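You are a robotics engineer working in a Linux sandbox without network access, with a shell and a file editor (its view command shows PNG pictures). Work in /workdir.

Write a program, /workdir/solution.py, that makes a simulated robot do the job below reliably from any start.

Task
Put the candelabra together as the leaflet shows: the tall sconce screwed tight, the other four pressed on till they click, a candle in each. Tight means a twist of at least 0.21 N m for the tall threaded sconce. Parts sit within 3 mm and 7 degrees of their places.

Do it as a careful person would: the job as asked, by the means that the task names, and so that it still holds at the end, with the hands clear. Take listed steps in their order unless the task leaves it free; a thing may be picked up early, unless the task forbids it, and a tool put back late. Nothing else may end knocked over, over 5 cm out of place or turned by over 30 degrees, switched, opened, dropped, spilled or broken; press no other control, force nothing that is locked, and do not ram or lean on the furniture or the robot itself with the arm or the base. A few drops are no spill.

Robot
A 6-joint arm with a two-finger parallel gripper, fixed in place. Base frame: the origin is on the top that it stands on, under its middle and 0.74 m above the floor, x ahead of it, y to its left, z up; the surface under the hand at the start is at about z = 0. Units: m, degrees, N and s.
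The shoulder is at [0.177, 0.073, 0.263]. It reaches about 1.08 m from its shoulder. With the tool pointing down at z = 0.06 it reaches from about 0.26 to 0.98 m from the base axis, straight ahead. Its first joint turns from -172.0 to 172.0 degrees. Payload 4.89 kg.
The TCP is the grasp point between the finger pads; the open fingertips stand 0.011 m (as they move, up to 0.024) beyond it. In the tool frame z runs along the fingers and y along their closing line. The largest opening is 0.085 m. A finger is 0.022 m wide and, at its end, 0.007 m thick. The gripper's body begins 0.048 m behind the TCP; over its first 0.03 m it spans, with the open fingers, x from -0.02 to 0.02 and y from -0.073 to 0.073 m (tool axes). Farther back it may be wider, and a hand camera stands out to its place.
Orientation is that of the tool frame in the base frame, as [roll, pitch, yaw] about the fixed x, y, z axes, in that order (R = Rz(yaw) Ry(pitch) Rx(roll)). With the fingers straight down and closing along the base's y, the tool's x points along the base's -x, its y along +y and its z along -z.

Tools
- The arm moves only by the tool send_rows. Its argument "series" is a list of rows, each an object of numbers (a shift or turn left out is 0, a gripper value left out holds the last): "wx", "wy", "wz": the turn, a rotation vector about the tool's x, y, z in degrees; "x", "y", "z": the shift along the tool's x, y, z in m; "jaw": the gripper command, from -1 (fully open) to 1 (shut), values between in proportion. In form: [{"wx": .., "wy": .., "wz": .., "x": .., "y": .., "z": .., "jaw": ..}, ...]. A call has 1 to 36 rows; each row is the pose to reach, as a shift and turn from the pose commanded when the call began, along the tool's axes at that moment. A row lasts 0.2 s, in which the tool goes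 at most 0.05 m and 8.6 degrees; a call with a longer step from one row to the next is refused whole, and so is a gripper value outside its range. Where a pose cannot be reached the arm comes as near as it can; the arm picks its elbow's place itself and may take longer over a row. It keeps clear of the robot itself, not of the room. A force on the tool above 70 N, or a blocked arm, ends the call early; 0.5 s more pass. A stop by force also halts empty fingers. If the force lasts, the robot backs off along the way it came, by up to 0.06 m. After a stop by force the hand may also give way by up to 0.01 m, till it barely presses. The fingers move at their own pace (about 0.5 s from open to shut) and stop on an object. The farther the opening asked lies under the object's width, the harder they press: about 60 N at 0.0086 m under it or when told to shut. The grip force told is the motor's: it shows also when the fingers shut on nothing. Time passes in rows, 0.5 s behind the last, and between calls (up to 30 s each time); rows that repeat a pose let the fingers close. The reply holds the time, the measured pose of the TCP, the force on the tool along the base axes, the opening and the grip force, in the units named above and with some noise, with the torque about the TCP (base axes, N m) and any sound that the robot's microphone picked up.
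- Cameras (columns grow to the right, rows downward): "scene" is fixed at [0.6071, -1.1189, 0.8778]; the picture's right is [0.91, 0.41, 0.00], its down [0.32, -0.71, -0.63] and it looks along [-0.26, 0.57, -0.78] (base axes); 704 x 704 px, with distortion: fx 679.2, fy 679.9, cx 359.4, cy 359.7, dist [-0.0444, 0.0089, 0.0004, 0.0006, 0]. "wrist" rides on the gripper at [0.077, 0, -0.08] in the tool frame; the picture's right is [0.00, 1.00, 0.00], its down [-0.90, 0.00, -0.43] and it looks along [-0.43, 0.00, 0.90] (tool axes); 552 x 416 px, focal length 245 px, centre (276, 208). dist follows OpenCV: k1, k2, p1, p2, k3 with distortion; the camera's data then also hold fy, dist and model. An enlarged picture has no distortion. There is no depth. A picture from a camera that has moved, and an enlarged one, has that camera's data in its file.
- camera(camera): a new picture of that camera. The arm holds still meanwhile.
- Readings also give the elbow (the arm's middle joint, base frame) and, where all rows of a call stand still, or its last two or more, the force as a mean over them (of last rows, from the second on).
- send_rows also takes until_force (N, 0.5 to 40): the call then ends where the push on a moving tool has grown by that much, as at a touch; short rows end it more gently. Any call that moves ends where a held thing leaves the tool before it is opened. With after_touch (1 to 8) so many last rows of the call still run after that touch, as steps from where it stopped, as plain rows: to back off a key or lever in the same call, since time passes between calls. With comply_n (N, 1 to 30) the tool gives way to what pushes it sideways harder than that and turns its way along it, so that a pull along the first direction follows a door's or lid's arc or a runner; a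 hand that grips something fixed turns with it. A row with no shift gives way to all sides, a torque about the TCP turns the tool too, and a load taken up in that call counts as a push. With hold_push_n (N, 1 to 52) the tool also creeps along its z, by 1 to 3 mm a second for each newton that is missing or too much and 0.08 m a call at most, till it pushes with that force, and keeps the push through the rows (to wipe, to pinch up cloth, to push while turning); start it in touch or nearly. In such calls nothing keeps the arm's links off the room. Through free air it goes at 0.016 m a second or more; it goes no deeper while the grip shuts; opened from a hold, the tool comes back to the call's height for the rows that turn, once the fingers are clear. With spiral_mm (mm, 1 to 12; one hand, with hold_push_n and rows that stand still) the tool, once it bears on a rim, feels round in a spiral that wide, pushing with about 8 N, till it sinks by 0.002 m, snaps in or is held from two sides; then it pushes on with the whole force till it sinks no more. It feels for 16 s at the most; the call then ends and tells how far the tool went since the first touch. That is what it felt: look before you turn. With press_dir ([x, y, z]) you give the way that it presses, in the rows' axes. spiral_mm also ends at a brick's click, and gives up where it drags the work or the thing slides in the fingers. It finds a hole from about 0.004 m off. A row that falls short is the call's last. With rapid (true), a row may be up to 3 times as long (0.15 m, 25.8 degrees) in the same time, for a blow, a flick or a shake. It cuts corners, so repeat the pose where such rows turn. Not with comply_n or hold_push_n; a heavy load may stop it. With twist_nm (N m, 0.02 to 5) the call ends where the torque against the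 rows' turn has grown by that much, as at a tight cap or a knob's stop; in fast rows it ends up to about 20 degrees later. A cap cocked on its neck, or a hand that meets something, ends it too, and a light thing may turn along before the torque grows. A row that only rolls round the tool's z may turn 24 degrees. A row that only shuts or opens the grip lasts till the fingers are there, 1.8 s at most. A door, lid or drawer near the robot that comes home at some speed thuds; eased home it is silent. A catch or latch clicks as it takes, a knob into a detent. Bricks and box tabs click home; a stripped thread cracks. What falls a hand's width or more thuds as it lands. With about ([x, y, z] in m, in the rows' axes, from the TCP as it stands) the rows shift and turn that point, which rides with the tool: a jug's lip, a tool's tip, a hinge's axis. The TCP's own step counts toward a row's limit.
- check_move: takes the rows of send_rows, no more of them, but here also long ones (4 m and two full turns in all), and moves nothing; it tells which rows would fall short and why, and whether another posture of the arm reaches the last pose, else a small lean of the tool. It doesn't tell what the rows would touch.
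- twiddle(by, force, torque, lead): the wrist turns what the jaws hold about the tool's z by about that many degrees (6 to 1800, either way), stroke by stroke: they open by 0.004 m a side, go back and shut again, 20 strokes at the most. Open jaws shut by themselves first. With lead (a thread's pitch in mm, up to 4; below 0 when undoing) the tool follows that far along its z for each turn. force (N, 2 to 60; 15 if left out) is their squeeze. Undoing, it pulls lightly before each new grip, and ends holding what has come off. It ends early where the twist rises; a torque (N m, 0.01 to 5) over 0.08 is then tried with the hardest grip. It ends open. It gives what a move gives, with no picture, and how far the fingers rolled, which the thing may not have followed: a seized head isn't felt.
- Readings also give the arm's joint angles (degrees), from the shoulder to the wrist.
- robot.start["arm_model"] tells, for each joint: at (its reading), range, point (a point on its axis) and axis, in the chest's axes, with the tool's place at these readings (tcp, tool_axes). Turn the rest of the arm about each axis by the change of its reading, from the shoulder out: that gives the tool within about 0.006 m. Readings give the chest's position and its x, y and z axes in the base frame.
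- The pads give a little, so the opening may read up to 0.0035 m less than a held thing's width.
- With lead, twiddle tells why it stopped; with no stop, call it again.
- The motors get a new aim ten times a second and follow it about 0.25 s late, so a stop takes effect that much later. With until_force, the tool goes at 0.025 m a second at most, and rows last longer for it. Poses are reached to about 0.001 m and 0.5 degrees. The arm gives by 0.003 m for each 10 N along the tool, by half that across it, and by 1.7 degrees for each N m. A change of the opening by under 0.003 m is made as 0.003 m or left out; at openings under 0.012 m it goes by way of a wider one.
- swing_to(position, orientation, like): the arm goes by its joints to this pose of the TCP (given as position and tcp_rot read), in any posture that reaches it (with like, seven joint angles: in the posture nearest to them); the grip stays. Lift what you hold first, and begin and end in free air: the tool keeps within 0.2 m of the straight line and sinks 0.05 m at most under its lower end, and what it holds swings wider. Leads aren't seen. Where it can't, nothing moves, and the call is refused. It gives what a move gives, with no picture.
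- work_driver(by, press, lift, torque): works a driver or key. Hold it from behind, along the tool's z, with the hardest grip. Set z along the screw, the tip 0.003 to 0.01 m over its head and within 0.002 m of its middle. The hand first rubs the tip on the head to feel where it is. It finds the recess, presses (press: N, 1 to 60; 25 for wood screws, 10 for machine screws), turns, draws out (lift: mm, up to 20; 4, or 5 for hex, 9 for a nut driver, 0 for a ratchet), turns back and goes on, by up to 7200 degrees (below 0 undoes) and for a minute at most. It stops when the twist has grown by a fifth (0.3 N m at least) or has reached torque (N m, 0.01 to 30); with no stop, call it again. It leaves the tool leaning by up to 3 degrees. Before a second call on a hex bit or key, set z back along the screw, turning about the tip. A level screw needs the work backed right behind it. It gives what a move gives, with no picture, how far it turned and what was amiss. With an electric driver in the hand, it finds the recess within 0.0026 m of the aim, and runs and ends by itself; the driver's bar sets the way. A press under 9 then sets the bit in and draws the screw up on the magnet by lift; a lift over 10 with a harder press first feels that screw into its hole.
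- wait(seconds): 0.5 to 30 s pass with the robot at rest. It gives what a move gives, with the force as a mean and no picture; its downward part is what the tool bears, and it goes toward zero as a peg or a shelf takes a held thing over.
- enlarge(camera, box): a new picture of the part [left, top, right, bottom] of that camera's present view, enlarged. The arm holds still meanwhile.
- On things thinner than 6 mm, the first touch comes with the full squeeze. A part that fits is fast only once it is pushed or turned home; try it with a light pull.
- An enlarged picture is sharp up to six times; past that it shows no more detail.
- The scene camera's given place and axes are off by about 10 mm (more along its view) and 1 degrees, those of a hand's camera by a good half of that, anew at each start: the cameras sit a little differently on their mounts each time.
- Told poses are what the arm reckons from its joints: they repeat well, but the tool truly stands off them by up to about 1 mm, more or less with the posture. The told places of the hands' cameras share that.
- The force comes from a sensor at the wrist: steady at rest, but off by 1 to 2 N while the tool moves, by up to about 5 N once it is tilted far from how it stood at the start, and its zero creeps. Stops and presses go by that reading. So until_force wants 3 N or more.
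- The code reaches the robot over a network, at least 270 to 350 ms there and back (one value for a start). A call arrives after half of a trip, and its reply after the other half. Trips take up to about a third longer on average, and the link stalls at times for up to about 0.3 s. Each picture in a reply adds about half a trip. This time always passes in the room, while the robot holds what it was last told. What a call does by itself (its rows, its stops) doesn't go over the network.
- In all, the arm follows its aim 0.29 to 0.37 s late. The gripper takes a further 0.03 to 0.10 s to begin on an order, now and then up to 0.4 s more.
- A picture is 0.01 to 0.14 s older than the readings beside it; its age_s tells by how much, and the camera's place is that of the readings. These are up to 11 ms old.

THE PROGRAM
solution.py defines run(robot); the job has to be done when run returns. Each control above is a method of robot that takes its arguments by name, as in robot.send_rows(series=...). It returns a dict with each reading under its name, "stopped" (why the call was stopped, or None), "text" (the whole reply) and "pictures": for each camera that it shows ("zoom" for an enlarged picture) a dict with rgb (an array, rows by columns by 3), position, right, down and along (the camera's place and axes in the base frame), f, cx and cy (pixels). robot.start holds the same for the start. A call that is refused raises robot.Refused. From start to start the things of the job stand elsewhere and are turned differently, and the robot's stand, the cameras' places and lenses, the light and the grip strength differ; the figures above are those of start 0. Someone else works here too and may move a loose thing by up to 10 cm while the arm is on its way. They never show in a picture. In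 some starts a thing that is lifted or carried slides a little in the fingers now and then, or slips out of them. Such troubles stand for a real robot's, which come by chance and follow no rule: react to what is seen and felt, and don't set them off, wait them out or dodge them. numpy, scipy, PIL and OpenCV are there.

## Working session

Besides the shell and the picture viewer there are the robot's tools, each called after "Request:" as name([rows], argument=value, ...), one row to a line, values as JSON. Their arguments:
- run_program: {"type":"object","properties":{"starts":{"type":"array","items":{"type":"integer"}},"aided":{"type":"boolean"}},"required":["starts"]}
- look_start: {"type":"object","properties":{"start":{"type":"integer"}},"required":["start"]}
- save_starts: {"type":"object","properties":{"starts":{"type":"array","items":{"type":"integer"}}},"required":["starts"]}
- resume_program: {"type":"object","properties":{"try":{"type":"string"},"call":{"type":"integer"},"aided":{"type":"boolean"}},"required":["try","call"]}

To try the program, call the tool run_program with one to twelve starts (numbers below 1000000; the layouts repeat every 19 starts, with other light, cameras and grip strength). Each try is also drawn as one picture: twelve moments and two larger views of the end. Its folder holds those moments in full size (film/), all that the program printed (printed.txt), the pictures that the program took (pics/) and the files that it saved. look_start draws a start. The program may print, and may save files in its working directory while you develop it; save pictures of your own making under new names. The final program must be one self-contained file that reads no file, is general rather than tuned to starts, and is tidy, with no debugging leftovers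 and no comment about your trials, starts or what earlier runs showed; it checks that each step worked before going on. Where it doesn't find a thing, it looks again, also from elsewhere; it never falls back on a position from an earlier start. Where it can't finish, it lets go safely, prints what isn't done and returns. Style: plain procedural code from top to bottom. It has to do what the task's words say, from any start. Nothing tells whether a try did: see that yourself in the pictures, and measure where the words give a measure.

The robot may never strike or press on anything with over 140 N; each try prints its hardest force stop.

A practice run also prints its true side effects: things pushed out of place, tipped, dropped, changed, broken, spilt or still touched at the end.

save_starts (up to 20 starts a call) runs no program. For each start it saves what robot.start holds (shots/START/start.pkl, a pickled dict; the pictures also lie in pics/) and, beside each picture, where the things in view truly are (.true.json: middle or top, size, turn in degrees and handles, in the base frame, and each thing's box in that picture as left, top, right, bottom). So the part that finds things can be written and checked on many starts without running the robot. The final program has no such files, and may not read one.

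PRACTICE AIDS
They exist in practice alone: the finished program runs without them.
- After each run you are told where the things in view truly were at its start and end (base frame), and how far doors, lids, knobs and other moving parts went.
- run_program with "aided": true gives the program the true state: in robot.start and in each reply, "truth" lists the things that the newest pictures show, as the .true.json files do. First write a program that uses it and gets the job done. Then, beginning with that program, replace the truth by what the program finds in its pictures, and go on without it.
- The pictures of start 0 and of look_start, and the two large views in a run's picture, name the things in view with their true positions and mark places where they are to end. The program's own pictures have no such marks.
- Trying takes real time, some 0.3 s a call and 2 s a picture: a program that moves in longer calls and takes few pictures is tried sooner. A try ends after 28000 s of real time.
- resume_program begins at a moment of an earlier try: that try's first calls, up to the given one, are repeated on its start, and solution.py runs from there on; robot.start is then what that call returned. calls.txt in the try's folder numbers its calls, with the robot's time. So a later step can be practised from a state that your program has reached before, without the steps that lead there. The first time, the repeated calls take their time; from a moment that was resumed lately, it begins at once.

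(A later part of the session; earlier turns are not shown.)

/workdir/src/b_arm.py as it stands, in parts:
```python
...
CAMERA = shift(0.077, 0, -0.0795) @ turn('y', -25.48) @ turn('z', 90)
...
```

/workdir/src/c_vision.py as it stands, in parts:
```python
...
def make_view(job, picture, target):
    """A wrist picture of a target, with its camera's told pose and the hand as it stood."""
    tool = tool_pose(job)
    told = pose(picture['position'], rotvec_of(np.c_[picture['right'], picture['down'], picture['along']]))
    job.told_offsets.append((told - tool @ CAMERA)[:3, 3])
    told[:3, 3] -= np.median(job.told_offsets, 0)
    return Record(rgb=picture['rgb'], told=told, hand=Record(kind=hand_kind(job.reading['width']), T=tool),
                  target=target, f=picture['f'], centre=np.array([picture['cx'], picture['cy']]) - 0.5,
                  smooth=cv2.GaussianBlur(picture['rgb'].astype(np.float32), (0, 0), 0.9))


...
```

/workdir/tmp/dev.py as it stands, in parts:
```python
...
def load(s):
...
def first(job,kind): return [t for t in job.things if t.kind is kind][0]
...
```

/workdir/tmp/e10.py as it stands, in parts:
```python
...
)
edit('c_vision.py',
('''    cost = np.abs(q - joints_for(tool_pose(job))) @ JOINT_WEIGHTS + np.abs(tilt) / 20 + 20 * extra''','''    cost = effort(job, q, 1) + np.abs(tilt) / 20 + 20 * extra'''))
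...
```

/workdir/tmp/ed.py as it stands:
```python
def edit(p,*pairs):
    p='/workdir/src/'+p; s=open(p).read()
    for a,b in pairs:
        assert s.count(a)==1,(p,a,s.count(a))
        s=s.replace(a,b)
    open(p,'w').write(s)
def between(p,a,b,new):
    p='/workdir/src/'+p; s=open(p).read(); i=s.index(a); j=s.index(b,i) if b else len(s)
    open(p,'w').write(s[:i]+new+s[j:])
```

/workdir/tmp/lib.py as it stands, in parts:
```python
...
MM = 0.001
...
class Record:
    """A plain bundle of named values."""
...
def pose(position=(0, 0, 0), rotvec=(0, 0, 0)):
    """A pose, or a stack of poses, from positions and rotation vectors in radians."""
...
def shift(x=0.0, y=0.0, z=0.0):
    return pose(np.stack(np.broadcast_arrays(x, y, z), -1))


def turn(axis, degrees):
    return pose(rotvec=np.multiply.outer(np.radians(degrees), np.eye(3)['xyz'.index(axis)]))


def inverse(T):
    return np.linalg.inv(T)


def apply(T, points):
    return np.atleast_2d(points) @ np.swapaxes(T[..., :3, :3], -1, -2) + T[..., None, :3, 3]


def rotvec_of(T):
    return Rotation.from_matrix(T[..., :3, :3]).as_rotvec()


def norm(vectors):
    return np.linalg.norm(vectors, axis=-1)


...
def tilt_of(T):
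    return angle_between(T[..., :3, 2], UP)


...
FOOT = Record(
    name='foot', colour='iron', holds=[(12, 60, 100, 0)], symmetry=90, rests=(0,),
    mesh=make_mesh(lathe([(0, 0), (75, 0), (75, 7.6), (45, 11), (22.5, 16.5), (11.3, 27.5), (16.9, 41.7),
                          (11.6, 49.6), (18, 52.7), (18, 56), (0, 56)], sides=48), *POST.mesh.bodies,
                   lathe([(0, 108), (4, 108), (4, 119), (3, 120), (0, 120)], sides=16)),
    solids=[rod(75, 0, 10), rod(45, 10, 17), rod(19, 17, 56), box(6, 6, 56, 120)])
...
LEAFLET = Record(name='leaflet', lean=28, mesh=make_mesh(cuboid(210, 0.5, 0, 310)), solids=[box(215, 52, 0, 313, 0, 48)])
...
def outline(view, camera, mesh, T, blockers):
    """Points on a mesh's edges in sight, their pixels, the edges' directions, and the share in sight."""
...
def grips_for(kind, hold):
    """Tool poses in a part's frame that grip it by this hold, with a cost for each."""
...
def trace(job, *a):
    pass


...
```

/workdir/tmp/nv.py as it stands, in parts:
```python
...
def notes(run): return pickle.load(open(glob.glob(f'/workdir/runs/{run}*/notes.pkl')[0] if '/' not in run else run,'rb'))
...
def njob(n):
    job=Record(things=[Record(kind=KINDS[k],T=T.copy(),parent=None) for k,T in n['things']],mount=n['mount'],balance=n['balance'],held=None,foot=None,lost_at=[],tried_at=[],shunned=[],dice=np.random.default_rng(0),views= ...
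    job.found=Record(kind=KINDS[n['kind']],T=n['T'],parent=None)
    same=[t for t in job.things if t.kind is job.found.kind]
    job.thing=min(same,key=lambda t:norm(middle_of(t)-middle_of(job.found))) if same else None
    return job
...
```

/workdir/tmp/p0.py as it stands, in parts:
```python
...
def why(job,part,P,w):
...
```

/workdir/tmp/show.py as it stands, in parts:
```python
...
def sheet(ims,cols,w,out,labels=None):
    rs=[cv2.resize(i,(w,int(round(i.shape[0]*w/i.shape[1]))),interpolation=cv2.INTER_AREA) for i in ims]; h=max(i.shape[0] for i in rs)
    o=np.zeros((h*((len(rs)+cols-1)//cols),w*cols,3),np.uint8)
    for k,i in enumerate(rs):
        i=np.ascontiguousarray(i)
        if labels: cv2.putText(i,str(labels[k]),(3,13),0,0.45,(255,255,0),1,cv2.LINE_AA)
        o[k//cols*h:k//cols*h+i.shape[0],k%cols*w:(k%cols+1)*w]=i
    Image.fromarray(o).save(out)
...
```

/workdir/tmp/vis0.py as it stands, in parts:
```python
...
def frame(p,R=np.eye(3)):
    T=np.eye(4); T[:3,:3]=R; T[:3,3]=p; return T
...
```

View /workdir/tmp/g.png

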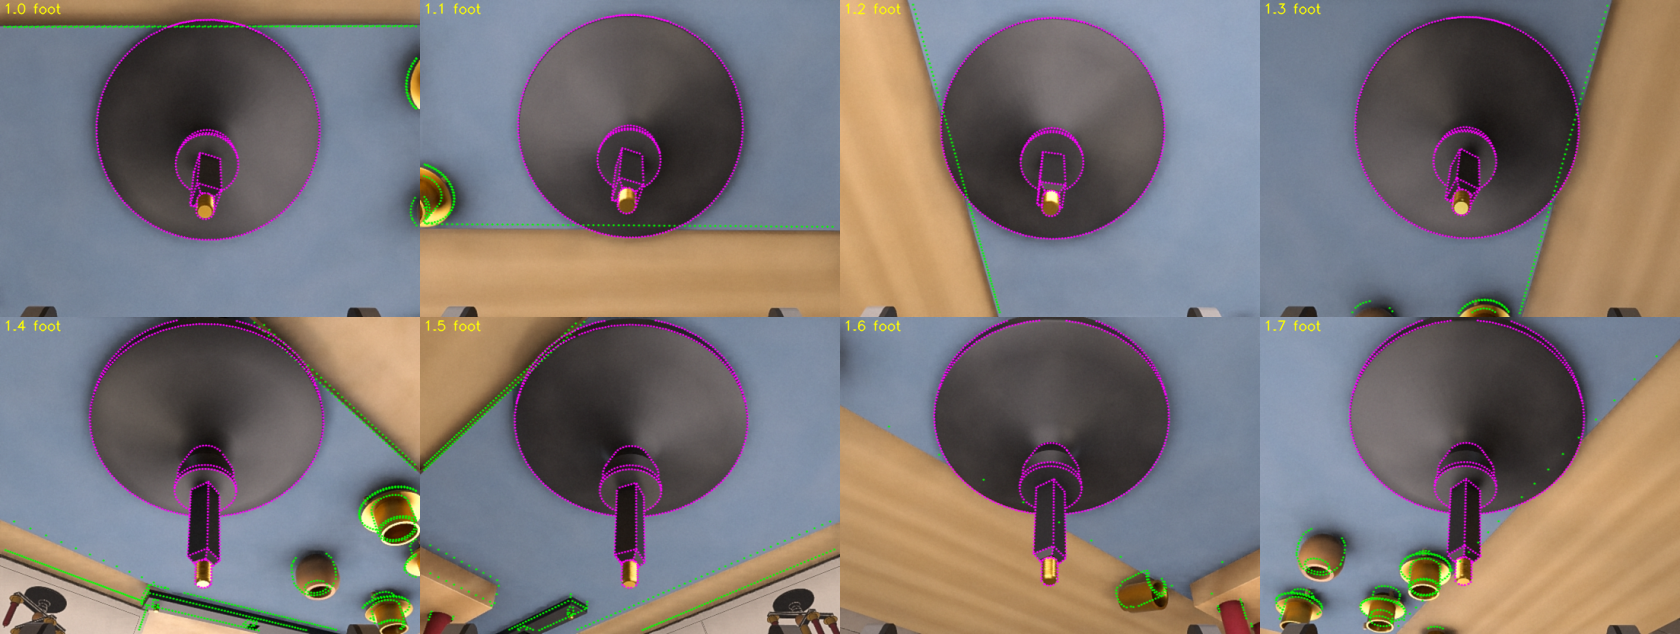

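```bash
cd /workdir; sed -n '53,61p;107,138p' runs/033_start43/trace.txt | cut -c1-200; cat > tmp/q2.py <<'E'
from nv import *
ims=[];labs=[]
for run,ks in (('033_start43',(8,36,51)),('033_start50',(5,)),('033_start47',(7,)),('033_start38',(7,))):
  N=notes(run)
  for k in ks:
    while N[k]['tag']!='second': k+=1
    job=njob(N[k]); v=job.views[0]; im=v.rgb.copy(); h=v.hand; v.hand=Record(kind=h.kind,T=shift(z=9))
    for u in outline(v,v.told@job.mount,h.kind.mesh,h.T,[])[1]: cv2.circle(im,(int(u[0]*16),int(u[1]*16)),12,(255,0,255),-1,cv2.LINE_AA,4)
    ims.append(im[200:]); labs.append('%s %d'%(run,k))
sheet(ims,2,800,'tmp/g.png',labs)
E
PYTHONPATH=tmp python3 tmp/q2.py
```

```text
# 7 [71] 193s rested long arm at [  87.  -781.6   17.5] tilt 0.0 yaw 106.4 m0.00 s0.00 2.8 err [ 0.  -1.6 -0.5] ttilt 0 tyaw 106.0
  72  197.2 send n1  jaw0.25 -> p[  82.7 -754.7  297.7] r[-179.9   -0.1  100. ] f[0.1 0.1 0.1] t[0.07, 0.0, -0.01] w31.6 g0  
  73  199.6 send n7   -> p[  87.2 -781.8  110.5] r[-179.8    0.1  106.5] f[ 0.1 -0.2 -0.2] t[0.03, 0.02, 0.01] w31.6 g0  
# 8 [74] 200s second long arm at [  88.  -781.4   17.5] tilt 0.1 yaw -73.6 m0.73 s0.90 [1.  0.2 0. ] err [ 1.  -1.4 -0.5] ttilt 0 tyaw 106.0
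  75  201.7 send n3   -> p[  88.3 -781.6  110.5] r[-179.8    0.1  106.5] f[-0.2  0.2  0.2] t[-0.02, -0.03, 0.01] w31.6 g0  
  76  206.1 send n17 {'until_force': 6}  -> p[  87.7 -781.6   35.6] r[-179.8    0.1  106.5] f[-0.2  0.5  0. ] t[-0.06, -0.04, 0.01] w31.6 g0  
  77  207.5 send n1  jaw1.00 -> p[  87.7 -781.6   35.7] r[-179.8    0.1  106.5] f[0.  0.5 0.7] t[-0.22, -0.07, 0.01] w24.0 g47  
  78  211.9 send n17 {'until_force': 9}  -> p[  87.8 -781.5  110.7] r[-179.8    0.1  106.5] f[ 0.   0.1 -2.2] t[0.0, -0.01, -0.01] w24.0 g47  
  79  215.9 send n15   -> p[ 240.1 -539.9  219.3] r[ 179.8    0.  -165.2] f[ 0.6  0.1 -1.7] t[-0.01, 0.07, 0.0] w24.0 g47  
# 24 [118] 304s rested short arm at [ 119.8 -313.9   17.5] tilt 0.0 yaw -90.1 m0.00 s0.00 3.6 err [-0.2  1.1 -0.5] ttilt 0 tyaw 90.0
 119  308.4 send n1  jaw0.25 -> p[ 128.9 -362.3  199.2] r[180.   14.8 -79.8] f[ 1.   0.7 -1.6] t[-0.02, 0.11, 0.02] w32.4 g0  
 120  311.7 send n8   -> p[ 179.1 -328.9  396.5] r[-180.     2.8  -79.8] f[ 0.1  0.6 -0.9] t[-0.08, 0.01, 0.0] w32.4 g0  
 121  315.7 send n15   -> p[ 191.6 -332.   335.1] r[-178.2    0.1    5.3] f[ 0.3  0.  -0.1] t[-0.01, 0.04, 0.01] w32.4 g0  
 122  319.7 send n15   -> p[ 203.2 -322.2  275.9] r[-179.9   -0.8   90.1] f[ 0.  -0.1 -0.2] t[0.01, 0.0, 0.0] w32.4 g0  
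 123  322.1 send n7   -> p[ 119.7 -339.6  109. ] r[179.7 -14.8  90. ] f[ 1.3  0.8 -1.2] t[-0.05, 0.15, 0.04] w32.4 g0  
 124  323.7 send n3   -> p[ 119.9 -339.6  109.3] r[179.7 -14.8  90. ] f[ 1.2  0.9 -1.4] t[-0.06, 0.15, 0.04] w32.4 g0  
# 25 [125] 324s second short arm at [ 119.6 -313.5   17.5] tilt 0.0 yaw -90.0 m0.62 s1.00 [-0.2  0.4 -0. ] err [-0.4  1.5 -0.5] ttilt 0 tyaw 90.0
 126  325.8 send n3   -> p[ 119.9 -339.6  109.3] r[179.7 -14.8  90. ] f[ 1.2  1.1 -1.7] t[-0.08, 0.14, 0.03] w32.4 g0  
 127  330.2 send n17 {'until_force': 6}  -> p[ 119.5 -320.3   37.8] r[-180.   -15.1   90. ] f[ 1.5  0.9 -1.2] t[-0.06, 0.18, 0.04] w32.4 g0  
 128  331.9 send n1  jaw1.00 -> p[ 119.6 -320.2   37.8] r[-180.   -15.1   90. ] f[ 1.1  0.9 -0.5] t[-0.13, 0.06, 0.01] w24.0 g47  
 129  336.3 send n17 {'until_force': 9}  -> p[ 119.2 -320.6  112.5] r[-180.   -15.1   90. ] f[ 1.1  0.8 -3.2] t[-0.03, 0.12, 0.02] w24.0 g46  
 130  338.5 send n4   -> p[ 120.  -320.3  179.1] r[-180.   -15.1   90. ] f[ 1.4  1.2 -2.7] t[-0.1, 0.16, 0.03] w24.0 g47  
 131  342.1 send n12   -> p[ 463.5 -284.6  178.9] r[180.  -15.1 120.2] f[ 0.4  0.7 -2. ] t[-0.05, 0.06, 0.01] w24.0 g47  
 132  344.3 send n6   -> p[ 463.1 -286.    58.9] r[180.  -15.  120.3] f[ 0.4  0.7 -2.1] t[-0.05, 0.05, 0.02] w24.0 g47  
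 133  347.1 send n10 {'until_force': 4}  -> p[ 463.2 -285.9   28.7] r[180.  -15.1 120.3] f[ 0.3  0.1 -0.5] t[-0.02, -0.01, 0.01] w24.0 g47  stopped in row 10: the force on the tool changed by as much 
 134  348.4 send n1  jaw0.25 -> p[ 463.2 -285.9   28.7] r[180.  -15.1 120.3] f[ 0.3  0.1 -0.6] t[0.04, 0.04, 0.01] w31.6 g0  
 135  352.8 send n17 {'until_force': 10}  -> p[ 472.7 -303.   101.1] r[180.  -15.1 120.3] f[ 0.7  0.1 -1.6] t[0.05, 0.1, 0.01] w31.6 g0  
 136  354.9 send n5   -> p[ 459.3 -279.   199. ] r[-180.     0.4  119.8] f[ 0.1 -0.6 -0.4] t[0.1, 0.02, -0.01] w31.6 g0  
 138  361.4 send n25   -> p[ 459.4 -279.8  199. ] r[-179.9    0.1  -80. ] f[ 0.2 -0.1 -0.2] t[0.02, 0.03, 0.0] w31.6 g0  
# 26 [139] 361s locate short arm at [ 460.1 -280.9   12.2] tilt 1.5 yaw -59.7 m0.78 s1.00 2 err [0.1 0.1 3.2] ttilt 0 tyaw 120.0
# 27 [139] 361s rested short arm at [ 460.2 -280.6    8.5] tilt 0.0 yaw -59.7 m0.00 s0.00 3.7 err [ 0.2  0.4 -0.5] ttilt 0 tyaw 120.0
 140  364.2 send n1  jaw0.25 -> p[ 459.4 -279.8  199. ] r[-179.9    0.1  -80.1] f[ 0.3 -0.1 -0. ] t[-0.03, 0.01, 0.0] w31.6 g0  
 141  370.3 send n25   -> p[ 460.  -280.5  101.4] r[179.9   0.  119.9] f[ 0.3 -0.6  0. ] t[0.1, 0.03, 0.0] w31.6 g0  
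 142  371.8 send n3   -> p[ 460.  -280.5  101.5] r[179.9   0.  120. ] f[ 0.1 -0.5 -0.4] t[0.08, 0.01, 0.0] w31.6 g0  
# 28 [143] 372s second short arm at [ 459.9 -280.6    8.5] tilt 0.0 yaw -59.6 m0.72 s0.95 [-0.3 -0.  -0. ] err [-0.1  0.4 -0.5] ttilt 0 tyaw 120.0
 144  373.9 send n3   -> p[ 460.  -280.5  101.4] r[179.9   0.  120.5] f[-0.2 -0.4  0.1] t[0.06, -0.03, 0.01] w31.6 g0  
 145  378.4 send n17 {'until_force': 6}  -> p[ 459.9 -280.7   26.4] r[179.9  -0.1 120.5] f[-0.1 -0.1 -0.2] t[0.02, -0.02, 0.0] w31.6 g0  
 146  379.7 send n1  jaw1.00 -> p[ 459.9 -280.7   26.5] r[179.9   0.  120.5] f[0.1 0.  0.2] t[0.19, 0.11, 0.02] w24.0 g47  
 147  384.1 send n17 {'until_force': 9}  -> p[ 459.9 -280.3  101.4] r[179.9   0.  120.5] f[ 0.  -0.3 -1.4] t[0.05, -0.02, 0.0] w24.0 g46  
 148  387.6 send n12   -> p[ 237.7 -539.5  219. ] r[179.9   0.1 104.8] f[ 0.   0.2 -1.2] t[-0.02, 0.0, -0.01] w24.0 g47  
 149  389.1 send n3   -> p[ 239.3 -539.7  218.6] r[179.9   0.2 104.8] f[-0.1 -0.2 -1.2] t[0.03, -0.03, -0.01] w24.0 g47  Traceback (most recent call last):
  File "/workdir/tmp/q2.py", line 1, in <module>
    from nv import *
  File "/workdir/tmp/nv.py", line 1, in <module>
    from dev import *
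  File "/workdir/tmp/dev.py", line 2, in <module>
    from lib import *
  File "/workdir/tmp/lib.py", line 9, in <module>
    import cv2
ModuleNotFoundError: No module named 'cv2'
```

View /workdir/tmp/g.png

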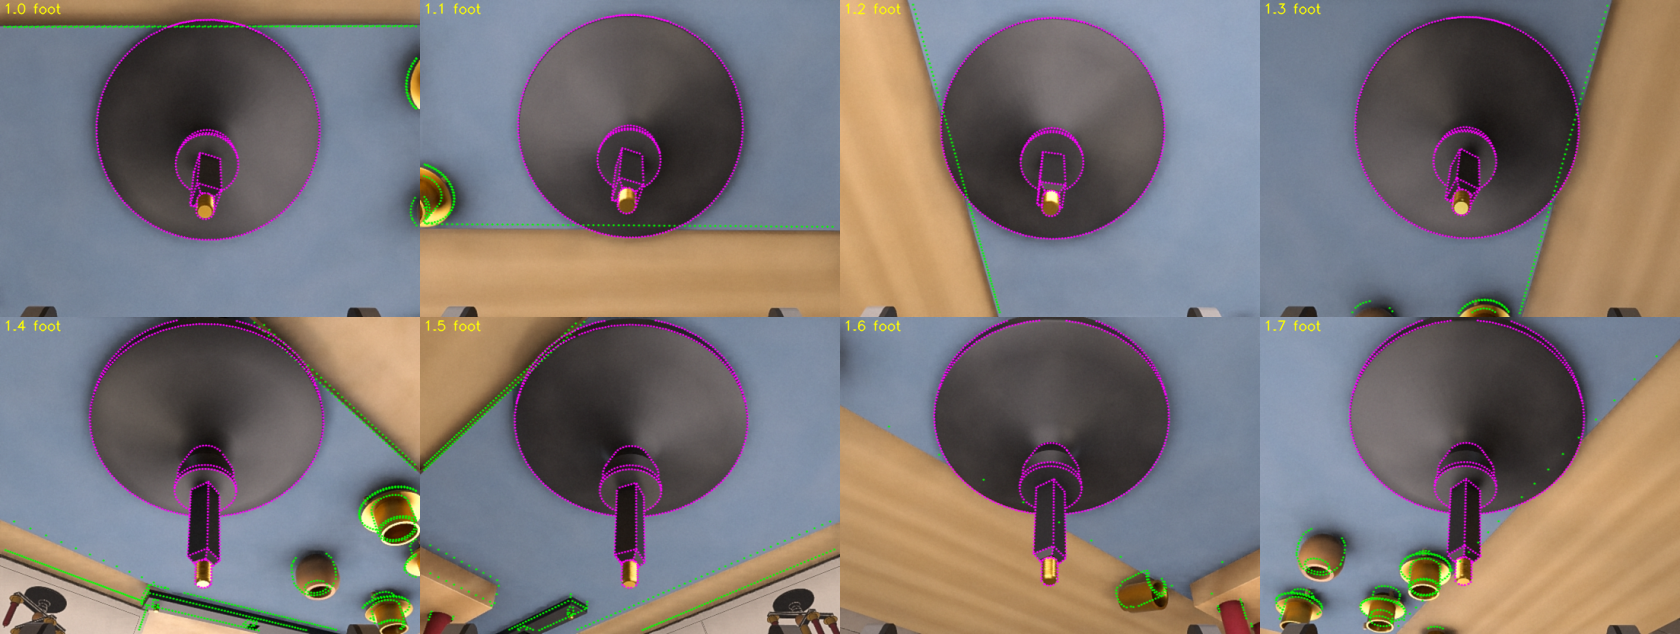

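```bash
cd /workdir; python3 tmp/q2.py; cat start0/pics/000_wrist.json; ls runs/033_start43/pics | head -8; cat runs/033_start43/pics/$(ls runs/033_start43/pics | grep json | sed -n 14p)
```

```text
{"position": [0.3974, -0.4134, 0.356], "right": [-0.0005, 1.0, -0.0009], "down": [0.9028, 0.0009, 0.4299], "along": [0.4299, -0.0006, -0.9028], "f": 244.6, "cx": 276.0, "cy": 208.0, "age_s": 0.035}000_scene.json
000_scene.png
000_wrist.json
000_wrist.png
005_zoom.json
005_zoom.png
008_zoom.json
008_zoom.png
{"position": [0.2386, -0.5172, 0.2863], "right": [0.984, 0.1784, -0.0039], "down": [0.1626, -0.8879, 0.4305], "along": [0.0733, -0.4242, -0.9026], "f": 567.4, "cx": 276.0, "cy": 288.0, "age_s": 0.025}
```

View /workdir/tmp/g.png

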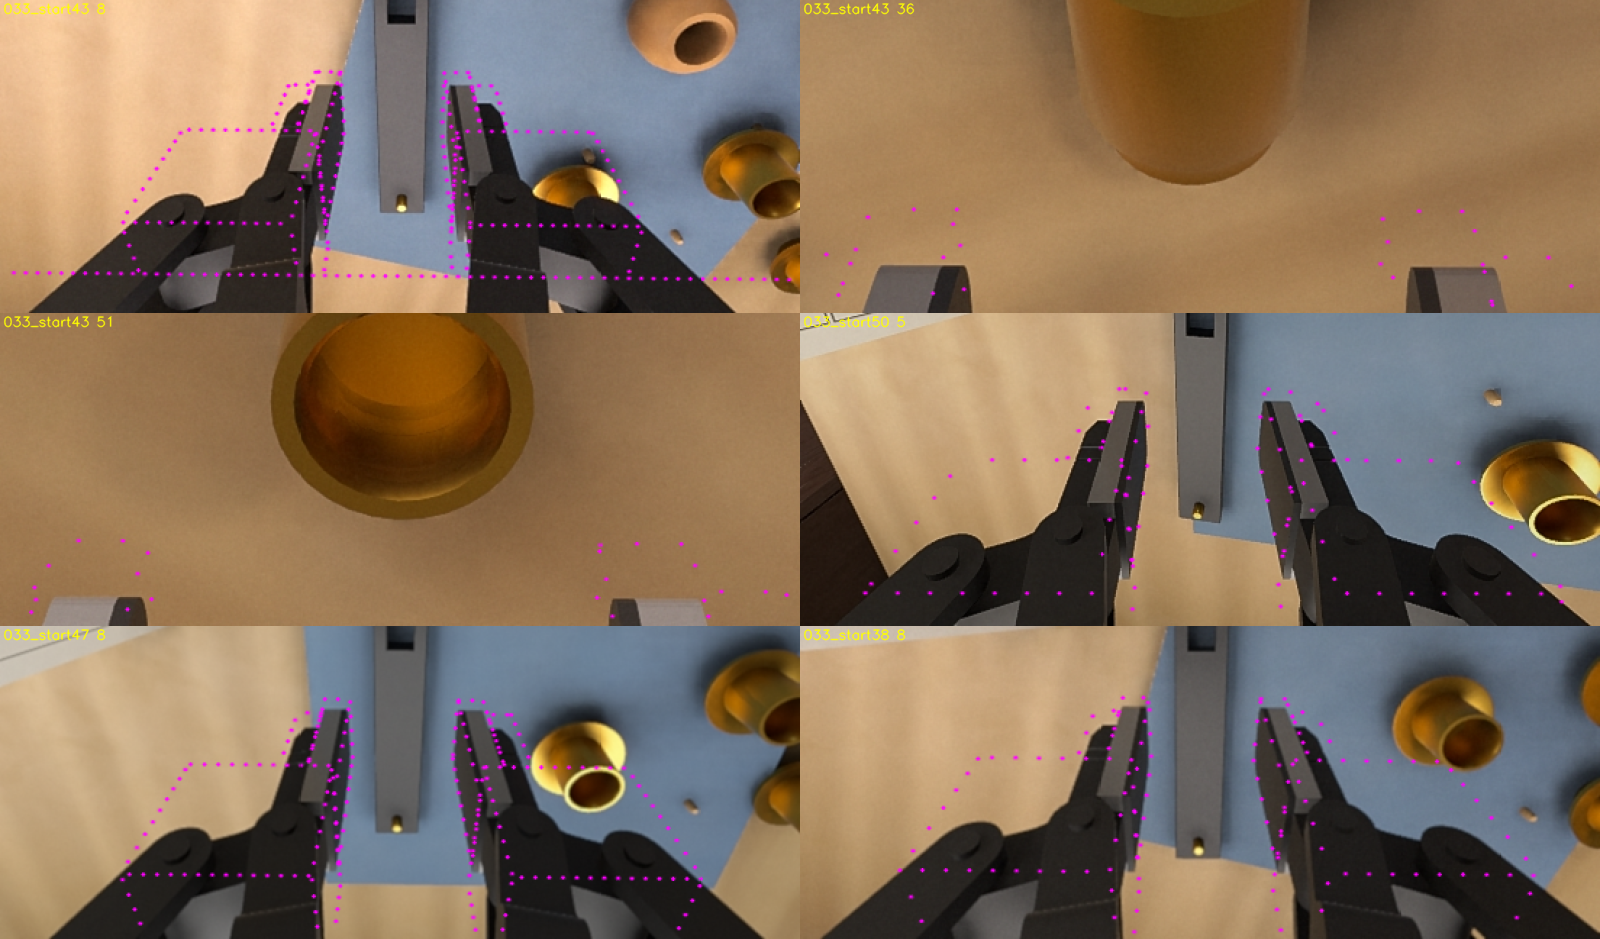

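```bash
cd /workdir; cat > tmp/q3.py <<'E'
from nv import *
import re,os
for run in sorted(glob.glob('runs/03*_start*')):
    P={}
    for l in open(run+'/trace.txt'):
        m=re.match(r'\s*(\d+)\s+\S+ \w+ .*-> p\[(.*?)\] r\[(.*?)\]',l)
        if m: P[int(m[1])]=pose(np.fromstring(m[2],sep=' ')*MM,Rotation.from_euler('xyz',np.fromstring(m[3],sep=' '),degrees=True).as_rotvec())
    B=[];L=[]
    for f in sorted(glob.glob(run+'/pics/*_zoom.json')):
        k=int(os.path.basename(f).split('_')[0]); j=json.load(open(f))
        ks=[c for c in P if c<=k]
        if not ks: continue
        T=P[max(ks)]; d=np.array(j['position'])-(T@CAMERA)[:3,3]; B.append(d/MM); L.append(T[:3,:3].T@d/MM)
    B=np.array(B);L=np.array(L); ok=norm(B)<15
    print(run,ok.sum(),len(ok),'base',np.median(B[ok],0),B[ok].std(0),'tool',np.median(L[ok],0),L[ok].std(0))
E
python3 tmp/q3.py
```

```text
runs/030_start34 1 132 base [ 0.51  0.93 -0.13] [0. 0. 0.] tool [-0.16  1.04  0.13] [0. 0. 0.]
runs/031_start19 1 37 base [-0.34 -0.65  0.03] [0. 0. 0.] tool [-0.1   0.72 -0.03] [0. 0. 0.]
runs/031_start20 1 52 base [0.87 0.92 0.1 ] [0. 0. 0.] tool [-0.76 -1.02 -0.1 ] [0. 0. 0.]
runs/031_start21 1 40 base [ 0.6  -0.58  0.1 ] [0. 0. 0.] tool [ 0.68 -0.49 -0.09] [0. 0. 0.]
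runs/031_start22 1 37 base [ 0.31  1.31 -0.3 ] [0. 0. 0.] tool [-1.34 -0.08  0.3 ] [0. 0. 0.]
runs/031_start23 1 36 base [ 1.38  0.03 -0.03] [0. 0. 0.] tool [-1.29  0.5   0.03] [0. 0. 0.]
runs/031_start24 1 36 base [-0.29  0.21 -0.1 ] [0. 0. 0.] tool [-0.15  0.32  0.1 ] [0. 0. 0.]
runs/031_start25 1 40 base [-0.9  0.2  0. ] [0. 0. 0.] tool [-0.56 -0.73  0.  ] [0. 0. 0.]
runs/031_start27 1 35 base [-0.94 -0.18  0.04] [0. 0. 0.] tool [-0.94  0.18 -0.03] [0. 0. 0.]
runs/031_start28 1 37 base [-1.06 -0.01 -0.37] [0. 0. 0.] tool [-0.82 -0.67  0.37] [0. 0. 0.]
runs/031_start29 1 39 base [-0.83  0.22 -0.13] [0. 0. 0.] tool [-0.77  0.37  0.13] [0. 0. 0.]
runs/031_start30 1 36 base [-0.57 -0.21  0.17] [0. 0. 0.] tool [ 0.61 -0.   -0.16] [0. 0. 0.]
runs/032_start42 0 202 base [nan nan nan] [nan nan nan] tool [nan nan nan] [nan nan nan]
runs/033_start38 0 171 base [nan nan nan] [nan nan nan] tool [nan nan nan] [nan nan nan]
runs/033_start43 9 115 base [-1.77 -1.46 -2.93] [1.34 1.67 0.96] tool [-2.1   0.27  3.33] [1.22 1.   0.43]
runs/033_start47 0 127 base [nan nan nan] [nan nan nan] tool [nan nan nan] [nan nan nan]
runs/033_start50 0 106 base [nan nan nan] [nan nan nan] tool [nan nan nan] [nan nan nan]
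numpy/_core/fromnumeric.py:3860: RuntimeWarning: Mean of empty slice.
  return _methods._mean(a, axis=axis, dtype=dtype,
numpy/_core/_methods.py:136: RuntimeWarning: invalid value encountered in divide
  ret = um.true_divide(
numpy/_core/_methods.py:222: RuntimeWarning: Degrees of freedom <= 0 for slice
  ret = _var(a, axis=axis, dtype=dtype, out=out, ddof=ddof,
numpy/_core/_methods.py:180: RuntimeWarning: invalid value encountered in divide
  arrmean = um.true_divide(arrmean, div, out=arrmean,
numpy/_core/_methods.py:211: RuntimeWarning: invalid value encountered in divide
  ret = um.true_divide(
```

```bash
cd /workdir; cat > tmp/q3.py <<'E'
from nv import *
import re,os
for run in sorted(glob.glob('runs/0[23]*_start*')):
    fs=sorted(glob.glob(run+'/check*.pkl'),key=os.path.getmtime)
    if not fs or not os.path.exists(run+'/notes.pkl'): continue
    d=pickle.load(open(fs[-1],'rb')); B=np.array(d['told_offsets'])/MM
    N=notes(run+'/notes.pkl'); V=[v for n in N for v in n['views']]
    med=np.median(B,0)
    L=np.array([v['tool'][:3,:3].T@((v['told']-v['tool']@CAMERA)[:3,3]/MM+med) for v in V])
    A=np.array([np.degrees(rotvec_of(inverse(v['tool']@CAMERA)@v['told'])) for v in V])
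    print(run,len(B),'base',med,B.std(0),'tool',np.median(L,0),L.std(0),'rot',np.median(A,0),A.std(0))
E
python3 tmp/q3.py
```

```text
runs/022_start8 140 base [ 0.19 -0.7   0.17] [0.23 0.26 0.22] tool [-0.31  0.05 -0.17] [0.54 0.49 0.24] rot [ 0.01 -0.06  0.06] [0.07 0.06 0.06]
runs/023_start4 73 base [-0.63  0.93 -0.03] [0.2  0.2  0.18] tool [ 0.19 -0.08  0.01] [0.69 0.92 0.2 ] rot [-0.01 -0.03  0.02] [0.06 0.05 0.05]
runs/028_start16 149 base [-1.06 -0.25  0.  ] [0.2  0.23 0.22] tool [ 0.03 -0.36 -0.  ] [0.83 0.69 0.25] rot [-0.01  0.01 -0.04] [0.05 0.06 0.05]
runs/029_start13 134 base [ 0.52 -0.6   0.13] [0.21 0.23 0.21] tool [-0.36  0.25 -0.15] [0.57 0.57 0.23] rot [-0.01 -0.03  0.05] [0.05 0.06 0.06]
runs/029_start7 140 base [ 0.86 -0.53  0.03] [0.22 0.2  0.2 ] tool [-0.38 -0.04 -0.04] [0.79 0.66 0.23] rot [ 0.   -0.01  0.  ] [0.07 0.05 0.05]
runs/030_start34 122 base [ 0.42  0.99 -0.06] [0.2  0.19 0.18] tool [-0.21  0.28  0.06] [0.8  0.74 0.21] rot [-0.04 -0.01 -0.  ] [0.1  0.11 0.05]
runs/032_start42 192 base [-0.44 -0.88  0.03] [0.22 0.21 0.18] tool [-0.31 -0.33 -0.03] [0.74 0.6  0.22] rot [-0.01  0.01  0.03] [0.07 0.06 0.05]
runs/033_start38 161 base [-0.15 -0.78  0.17] [0.21 0.2  0.21] tool [-0.29 -0.1  -0.17] [0.58 0.55 0.22] rot [-0.01 -0.02  0.01] [0.05 0.06 0.04]
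runs/033_start43 46 base [-0.02 -1.88 -3.5 ] [1.4  1.6  0.49] tool [-2.23 -0.    3.56] [1.09 1.01 0.36] rot [-0.03 -0.01 -0.02] [0.07 0.07 0.04]
runs/033_start47 117 base [ 0.05 -1.06  0.  ] [0.2  0.19 0.21] tool [-0.24 -0.15 -0.03] [0.83 0.64 0.24] rot [-0.01  0.03 -0.07] [0.05 0.05 0.04]
runs/033_start50 19 base [-0.85 -0.47  0.1 ] [0.24 0.27 0.18] tool [-0.14 -0.34 -0.08] [0.64 0.74 0.26] rot [-0.01  0.05 -0.06] [0.05 0.05 0.05]
```

```bash
cd /workdir; cat > tmp/q4.py <<'E'
from nv import *
import re,os
A=[];B=[]
for run in sorted(glob.glob('runs/0[23]*_start*')):
    if not os.path.exists(run+'/notes.pkl'): continue
    N=notes(run+'/notes.pkl')
    for a,b in zip(N,N[1:]):
        if a['tag']=='second' and b['tag']=='grasp':
            u,v=a['views'][0],b['views'][0]; p=np.array([0,0.05,0.2])
            A.append((apply(u['told'],p)-apply(v['told'],p))[0]/MM); B.append((apply(u['tool']@CAMERA,p)-apply(v['tool']@CAMERA,p))[0]/MM)
print(len(A),np.std(A,0)/2**.5,np.std(B,0)/2**.5)
for f in sorted(glob.glob('shots/*/start.pkl'),key=lambda f:int(f.split('/')[1])):
    s=pickle.load(open(f,'rb')); p=s['pictures']['wrist']
    T=pose(s['position'],Rotation.from_euler('xyz',s['tcp_rot'],degrees=True).as_rotvec()); told=pose(p['position'], rotvec_of(np.c_[p['right'],p['down'],p['along']]))
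    D=inverse(T@CAMERA)@told; print(f.split('/')[1],D[:3,3]/MM,np.degrees(rotvec_of(D)),p['f'],p['rgb'].shape,p.get('dist'))
E
python3 tmp/q4.py
```

```text
121 [ 7.19  6.19 27.1 ] [ 7.21  6.23 27.07]
0 [0.03 1.08 0.52] [ 0.02 -0.08  0.04] 244.6 (416, 552, 3) None
1 [ 0.2  -0.72 -0.34] [-0.03  0.01 -0.1 ] 244.6 (416, 552, 3) None
2 [-0.7  -0.18 -0.09] [-0.06 -0.01 -0.06] 244.6 (416, 552, 3) None
3 [ 0.7  -0.45  0.01] [ 0.07 -0.04 -0.08] 244.6 (416, 552, 3) None
4 [ 1.16 -0.31 -0.41] [ 0.07 -0.05  0.07] 244.6 (416, 552, 3) None
5 [-1.06 -0.14 -0.03] [-0.06 -0.05  0.  ] 244.6 (416, 552, 3) None
6 [0.49 0.59 0.39] [-0.07  0.07  0.09] 244.6 (416, 552, 3) None
7 [-0.47  1.03  0.16] [0.06 0.02 0.06] 244.6 (416, 552, 3) None
8 [-0.84  0.18 -0.14] [0.04 0.03 0.1 ] 244.6 (416, 552, 3) None
9 [ 1.13  0.   -0.15] [-0.03 -0.04 -0.02] 244.6 (416, 552, 3) None
10 [ 0.3  -0.28 -0.58] [-0.02  0.06 -0.03] 244.6 (416, 552, 3) None
11 [-0.2  -1.04 -0.61] [-0.01 -0.1  -0.  ] 244.6 (416, 552, 3) None
12 [-0.3   0.63  0.08] [-0.02 -0.01  0.04] 244.6 (416, 552, 3) None
13 [-0.57  0.45  0.22] [-0.01 -0.04  0.06] 244.6 (416, 552, 3) None
14 [-0.84  0.49  0.27] [-0.09 -0.08 -0.01] 244.6 (416, 552, 3) None
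15 [-0.5  -0.22  0.  ] [-0.01 -0.08 -0.05] 244.6 (416, 552, 3) None
16 [-0.2  -0.85 -0.22] [0.04 0.07 0.02] 244.6 (416, 552, 3) None
17 [-0.84  0.72  0.12] [-0.06  0.04 -0.  ] 244.6 (416, 552, 3) None
18 [ 1.2  -0.09 -0.27] [ 0.07  0.01 -0.08] 244.6 (416, 552, 3) None
```

Request:
save_starts(starts=[43,50,62,81,100,119,138,157,176,195,214,233,252,271,290,309,328,347,366,385])

```text
shots/43: start.pkl, pics/000_scene.true.json, pics/000_wrist.true.json
shots/50: start.pkl, pics/000_scene.true.json, pics/000_wrist.true.json
shots/62: start.pkl, pics/000_scene.true.json, pics/000_wrist.true.json
shots/81: start.pkl, pics/000_scene.true.json, pics/000_wrist.true.json
shots/100: start.pkl, pics/000_scene.true.json, pics/000_wrist.true.json
shots/119: start.pkl, pics/000_scene.true.json, pics/000_wrist.true.json
shots/138: start.pkl, pics/000_scene.true.json, pics/000_wrist.true.json
shots/157: start.pkl, pics/000_scene.true.json, pics/000_wrist.true.json
shots/176: start.pkl, pics/000_scene.true.json, pics/000_wrist.true.json
shots/195: start.pkl, pics/000_scene.true.json, pics/000_wrist.true.json
shots/214: start.pkl, pics/000_scene.true.json, pics/000_wrist.true.json
shots/233: start.pkl, pics/000_scene.true.json, pics/000_wrist.true.json
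shots/252: start.pkl, pics/000_scene.true.json, pics/000_wrist.true.json
shots/271: start.pkl, pics/000_scene.true.json, pics/000_wrist.true.json
shots/290: start.pkl, pics/000_scene.true.json, pics/000_wrist.true.json
shots/309: start.pkl, pics/000_scene.true.json, pics/000_wrist.true.json
shots/328: start.pkl, pics/000_scene.true.json, pics/000_wrist.true.json
shots/347: start.pkl, pics/000_scene.true.json, pics/000_wrist.true.json
shots/366: start.pkl, pics/000_scene.true.json, pics/000_wrist.true.json
shots/385: start.pkl, pics/000_scene.true.json, pics/000_wrist.true.json
```

```bash
cd /workdir; sed -i 's/A.append((apply/if norm((u["tool"]-v["tool"])[:3,3])<0.002: A.append((apply/' tmp/q4.py; python3 tmp/q4.py | sed -n '1p;21,$p'; python3 - <<'E'
import pickle,glob,numpy as np
np.set_printoptions(suppress=True,precision=3,linewidth=200)
for s in (5,43,62,81,100,119,138,157,176,195,214,233,252,271,290,309,328,347,366,385):
    d=pickle.load(open(f'/workdir/shots/{s}/start.pkl','rb')); sc=d['pictures']['scene']; m=d['arm_model']
    print(s,d['position'],d['chest position'],d['width'],np.array(sc['position']),round(sc['f']),sc['rgb'].shape)
E
```

```text
115 [0.08 0.07 0.07] [0. 0. 0.]
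43 [-1.03 -0.1   3.94] [ 0.02 -0.04 -0.11] 244.6 (416, 552, 3) None
50 [-0.46 -0.68 -0.43] [-0.   -0.04 -0.05] 244.6 (416, 552, 3) None
62 [-0.36  0.94  0.12] [0.02 0.01 0.05] 244.6 (416, 552, 3) None
81 [-0.8   0.49  0.12] [-0.03  0.03 -0.02] 244.6 (416, 552, 3) None
100 [ 0.7  -0.59 -0.61] [-0.08  0.03 -0.02] 244.6 (416, 552, 3) None
119 [ 0.7  -0.49 -0.12] [-0.04  0.02  0.06] 244.6 (416, 552, 3) None
138 [-0.66  0.67  0.36] [ 0.08 -0.09 -0.04] 244.6 (416, 552, 3) None
157 [ 0.9   0.44 -0.23] [ 0.01  0.01 -0.03] 244.6 (416, 552, 3) None
176 [-0.8   0.54  0.26] [-0.03  0.02 -0.05] 244.6 (416, 552, 3) None
195 [ 1.2   0.09 -0.18] [-0.02 -0.06 -0.  ] 244.6 (416, 552, 3) None
214 [0.47 0.99 0.47] [0.06 0.04 0.01] 244.6 (416, 552, 3) None
233 [ 1.1  -0.22  0.  ] [ 0.02 -0.11 -0.02] 244.6 (416, 552, 3) None
252 [-0.33 -0.85  2.48] [-0.04  0.05  0.  ] 244.6 (416, 552, 3) None
271 [0.47 0.63 0.08] [ 0.04  0.09 -0.03] 244.6 (416, 552, 3) None
290 [ 1.06 -0.36 -0.17] [-0.06  0.04  0.03] 244.6 (416, 552, 3) None
309 [-0.5  -0.77 -0.25] [-0.04  0.02 -0.06] 244.6 (416, 552, 3) None
328 [-0.2   0.72  0.12] [-0.06  0.01 -0.04] 244.6 (416, 552, 3) None
347 [-0.24 -0.55 -0.48] [0.12 0.03 0.02] 244.6 (416, 552, 3) None
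366 [-0.23 -0.68  0.09] [0.01 0.01 0.  ] 244.6 (416, 552, 3) None
385 [ 0.6  -0.42 -0.75] [ 0.05 -0.12 -0.02] 244.6 (416, 552, 3) None
5 [0.3676, -0.4638, 0.2798] [-0.0001, -0.0, 0.2631] 0.0852 [ 0.48  -1.046  0.897] 693 (704, 704, 3)
43 [0.0773, -0.5574, 0.2756] [-0.0001, -0.0, 0.263] 0.0852 [ 0.514 -0.4    1.03 ] 656 (704, 704, 3)
62 [0.3177, -0.4166, 0.329] [0.0001, 0.0001, 0.2629] 0.0853 [ 0.642 -0.445  1.366] 908 (704, 704, 3)
81 [0.1749, -0.4534, 0.264] [-0.0, 0.0, 0.2631] 0.0852 [0.829 0.139 1.051] 908 (704, 704, 3)
100 [0.0054, -0.5526, 0.3265] [0.0001, 0.0, 0.2631] 0.0853 [ 0.524 -0.489  1.037] 686 (704, 704, 3)
119 [0.243, -0.4383, 0.2832] [-0.0001, -0.0, 0.2631] 0.0853 [ 0.433 -0.554  1.063] 700 (704, 704, 3)
138 [-0.0473, -0.5582, 0.3455] [-0.0, -0.0, 0.263] 0.0851 [ 0.447 -0.52   1.039] 634 (704, 704, 3)
157 [0.3458, -0.406, 0.3605] [-0.0002, 0.0, 0.2631] 0.0852 [0.654 0.055 0.709] 736 (704, 704, 3)
176 [0.3561, -0.4505, 0.3203] [0.0, -0.0001, 0.263] 0.0853 [ 0.709 -0.638  1.345] 905 (704, 704, 3)
195 [0.021, -0.502, 0.2927] [-0.0001, 0.0, 0.263] 0.0852 [ 0.523 -0.354  1.018] 672 (704, 704, 3)
214 [0.3268, -0.4787, 0.3461] [0.0, 0.0001, 0.263] 0.0852 [ 0.645 -0.785  1.347] 840 (704, 704, 3)
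233 [0.1473, -0.5472, 0.2939] [0.0001, -0.0001, 0.2631] 0.0851 [0.717 0.435 0.784] 908 (704, 704, 3)
252 [0.4591, -0.1965, 0.2816] [-0.0001, -0.0002, 0.263] 0.0853 [ 0.435 -0.503  1.065] 668 (704, 704, 3)
271 [0.0288, -0.6075, 0.2716] [-0.0001, -0.0, 0.2631] 0.0851 [ 0.588 -0.531  1.019] 695 (704, 704, 3)
290 [-0.2582, -0.7317, 0.4423] [0.0, -0.0, 0.263] 0.0852 [ 0.79  -1.185  1.124] 717 (704, 704, 3)
309 [-0.1766, -0.7554, 0.348] [0.0, -0.0, 0.2629] 0.0852 [ 0.68  -1.079  0.723] 522 (704, 704, 3)
328 [0.2238, -0.5887, 0.2791] [-0.0001, 0.0001, 0.2631] 0.0853 [ 0.545 -0.05   0.868] 734 (704, 704, 3)
347 [0.0958, -0.5934, 0.3506] [-0.0002, 0.0001, 0.2629] 0.0851 [ 0.516 -0.392  1.028] 660 (704, 704, 3)
366 [0.4118, -0.1662, 0.3434] [0.0002, 0.0, 0.263] 0.0852 [ 0.523 -0.276  1.018] 690 (704, 704, 3)
385 [-0.0455, -0.5589, 0.3619] [0.0001, 0.0001, 0.2631] 0.0853 [ 0.414 -0.079  0.904] 713 (704, 704, 3)
```

```bash
cd /workdir; python3 - <<'E'
import sys; sys.path.insert(0,'tmp')
from ed import *
edit('c_vision.py',('''    """A wrist picture of a target, with its camera's told pose and the hand as it stood."""
''','''    """A wrist picture of a target, with its camera's told pose and the hand as it stood.

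    Of the gap between the told place and the one reckoned from the tool, the share that turns with the
    tool is the camera's own; the share that does not is taken out, so that both agree on the base frame.
    """
'''),('''    job.told_offsets.append((told - tool @ CAMERA)[:3, 3])
    told[:3, 3] -= np.median(job.told_offsets, 0)
''','''    job.told_gaps += list(np.c_[np.eye(3)[:, :2], tool[:3, :3], (told - tool @ CAMERA)[:3, 3]])
    terms = np.array(job.told_gaps)
    told[:2, 3] -= np.linalg.lstsq(terms[:, :5], terms[:, 5], rcond=0.1)[0][:2]
'''))
E
sed -i 's/told_offsets/told_gaps/g' src/h_steps.py src/z_dev.py; sh tmp/mk.sh
cat > tmp/q5.py <<'E'
from nv import *
from p0 import why
N=notes('033_start50'); job=njob(N[4]); job.table_room=N[0]['table']; job.foot=first(job,FOOT); job.reading=dict(position=[0.156,-0.79,0.3],tcp_rot=[180,0,140],width=0.03)
p=job.thing; g=grips_for(p.kind,p.kind.holds[0]); print(first(job,LEAFLET).T)
for k in range(len(g.T)):
    if abs(180-tilt_of(g.T[k]))<1:
        for spin in (0,180):
            for back in (0,0.075): print(g.T[k][:3,3]/MM,spin,back,why(job,p,p.T@turn('z',spin)@g.T[k]@shift(z=-back),0.032))
E
python3 tmp/q5.py | head -40
```

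```text
[[ 0.01 -0.88 -0.47  0.12]
 [ 1.    0.01  0.01 -0.59]
 [-0.   -0.47  0.88  0.  ]
 [ 0.    0.    0.    1.  ]]
[-0.    0.   26.51] 0 0 reach [-91.  60.  61. 121.  90. 180.]
[-0.    0.   26.51] 0 0.075 reach [-91.  54.  60. 114.  90. 180.]
[-0.    0.   26.51] 180 0 board 1.8@[11. 16. 24.] link16 -11.4 q[-91.  60.  61. 121.  90.  -0.]
[-0.    0.   26.51] 180 0.075  q[-91.  54.  60. 114.  90.  -0.]
[-0.    0.   27.91] 0 0 reach [-91.  59.  61. 121.  90. 180.]
[-0.    0.   27.91] 0 0.075 reach [-91.  54.  60. 114.  90. 180.]
[-0.    0.   27.91] 180 0 link16 -10.8 q[-91.  59.  61. 121.  90.  -0.]
[-0.    0.   27.91] 180 0.075  q[-91.  54.  60. 114.  90.  -0.]
[-0.    0.   29.31] 0 0 reach [-91.  59.  61. 121.  90. 180.]
[-0.    0.   29.31] 0 0.075 reach [-91.  54.  60. 114.  90. 180.]
[-0.    0.   29.31] 180 0 link16 -10.1 q[-91.  59.  61. 121.  90.  -0.]
[-0.    0.   29.31] 180 0.075  q[-91.  54.  60. 114.  90.  -0.]
[-25.     0.    26.51] 0 0 reach [-91.  63.  54. 117.  90. 180.]
[-25.     0.    26.51] 0 0.075 reach [-91.  58.  52. 110.  90. 180.]
[-25.     0.    26.51] 180 0 board 1.8@[11. 16. 24.] link16 -11.3 q[-91.  56.  68. 124.  90.  -0.]
[-25.     0.    26.51] 180 0.075  q[-91.  51.  66. 117.  90.  -0.]
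[-25.     0.    27.91] 0 0 reach [-91.  63.  54. 117.  90. 180.]
[-25.     0.    27.91] 0 0.075 reach [-91.  58.  52. 110.  90. 180.]
[-25.     0.    27.91] 180 0 link16 -10.6 q[-91.  56.  68. 124.  90.  -0.]
[-25.     0.    27.91] 180 0.075  q[-91.  51.  66. 117.  90.  -0.]
[-25.     0.    29.31] 0 0 reach [-91.  63.  54. 117.  90. 180.]
[-25.     0.    29.31] 0 0.075 reach [-91.  58.  52. 110.  90. 180.]
[-25.     0.    29.31] 180 0 link16 -10.0 q[-91.  56.  68. 124.  90.  -0.]
[-25.     0.    29.31] 180 0.075  q[-91.  51.  66. 117.  90.  -0.]
[25.    0.   26.51] 0 0 reach [-91.  56.  68. 124.  90. 180.]
[25.    0.   26.51] 0 0.075 reach [-91.  51.  66. 117.  90. 180.]
[25.    0.   26.51] 180 0 board 1.8@[11. 16. 24.] link16 -11.6 q[-91.  63.  54. 117.  90.  -0.]
[25.    0.   26.51] 180 0.075  q[-91.  58.  52. 110.  90.  -0.]
[25.    0.   27.91] 0 0 reach [-91.  56.  68. 124.  90. 180.]
[25.    0.   27.91] 0 0.075 reach [-91.  51.  66. 117.  90. 180.]
[25.    0.   27.91] 180 0 link16 -10.9 q[-91.  63.  54. 117.  90.  -0.]
[25.    0.   27.91] 180 0.075  q[-91.  58.  52. 110.  90.  -0.]
[25.    0.   29.31] 0 0 reach [-91.  56.  68. 124.  90. 180.]
[25.    0.   29.31] 0 0.075 reach [-91.  51.  66. 117.  90. 180.]
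[25.    0.   29.31] 180 0 link16 -10.2 q[-91.  63.  54. 117.  90.  -0.]
[25.    0.   29.31] 180 0.075  q[-91.  58.  52. 110.  90.  -0.]
```

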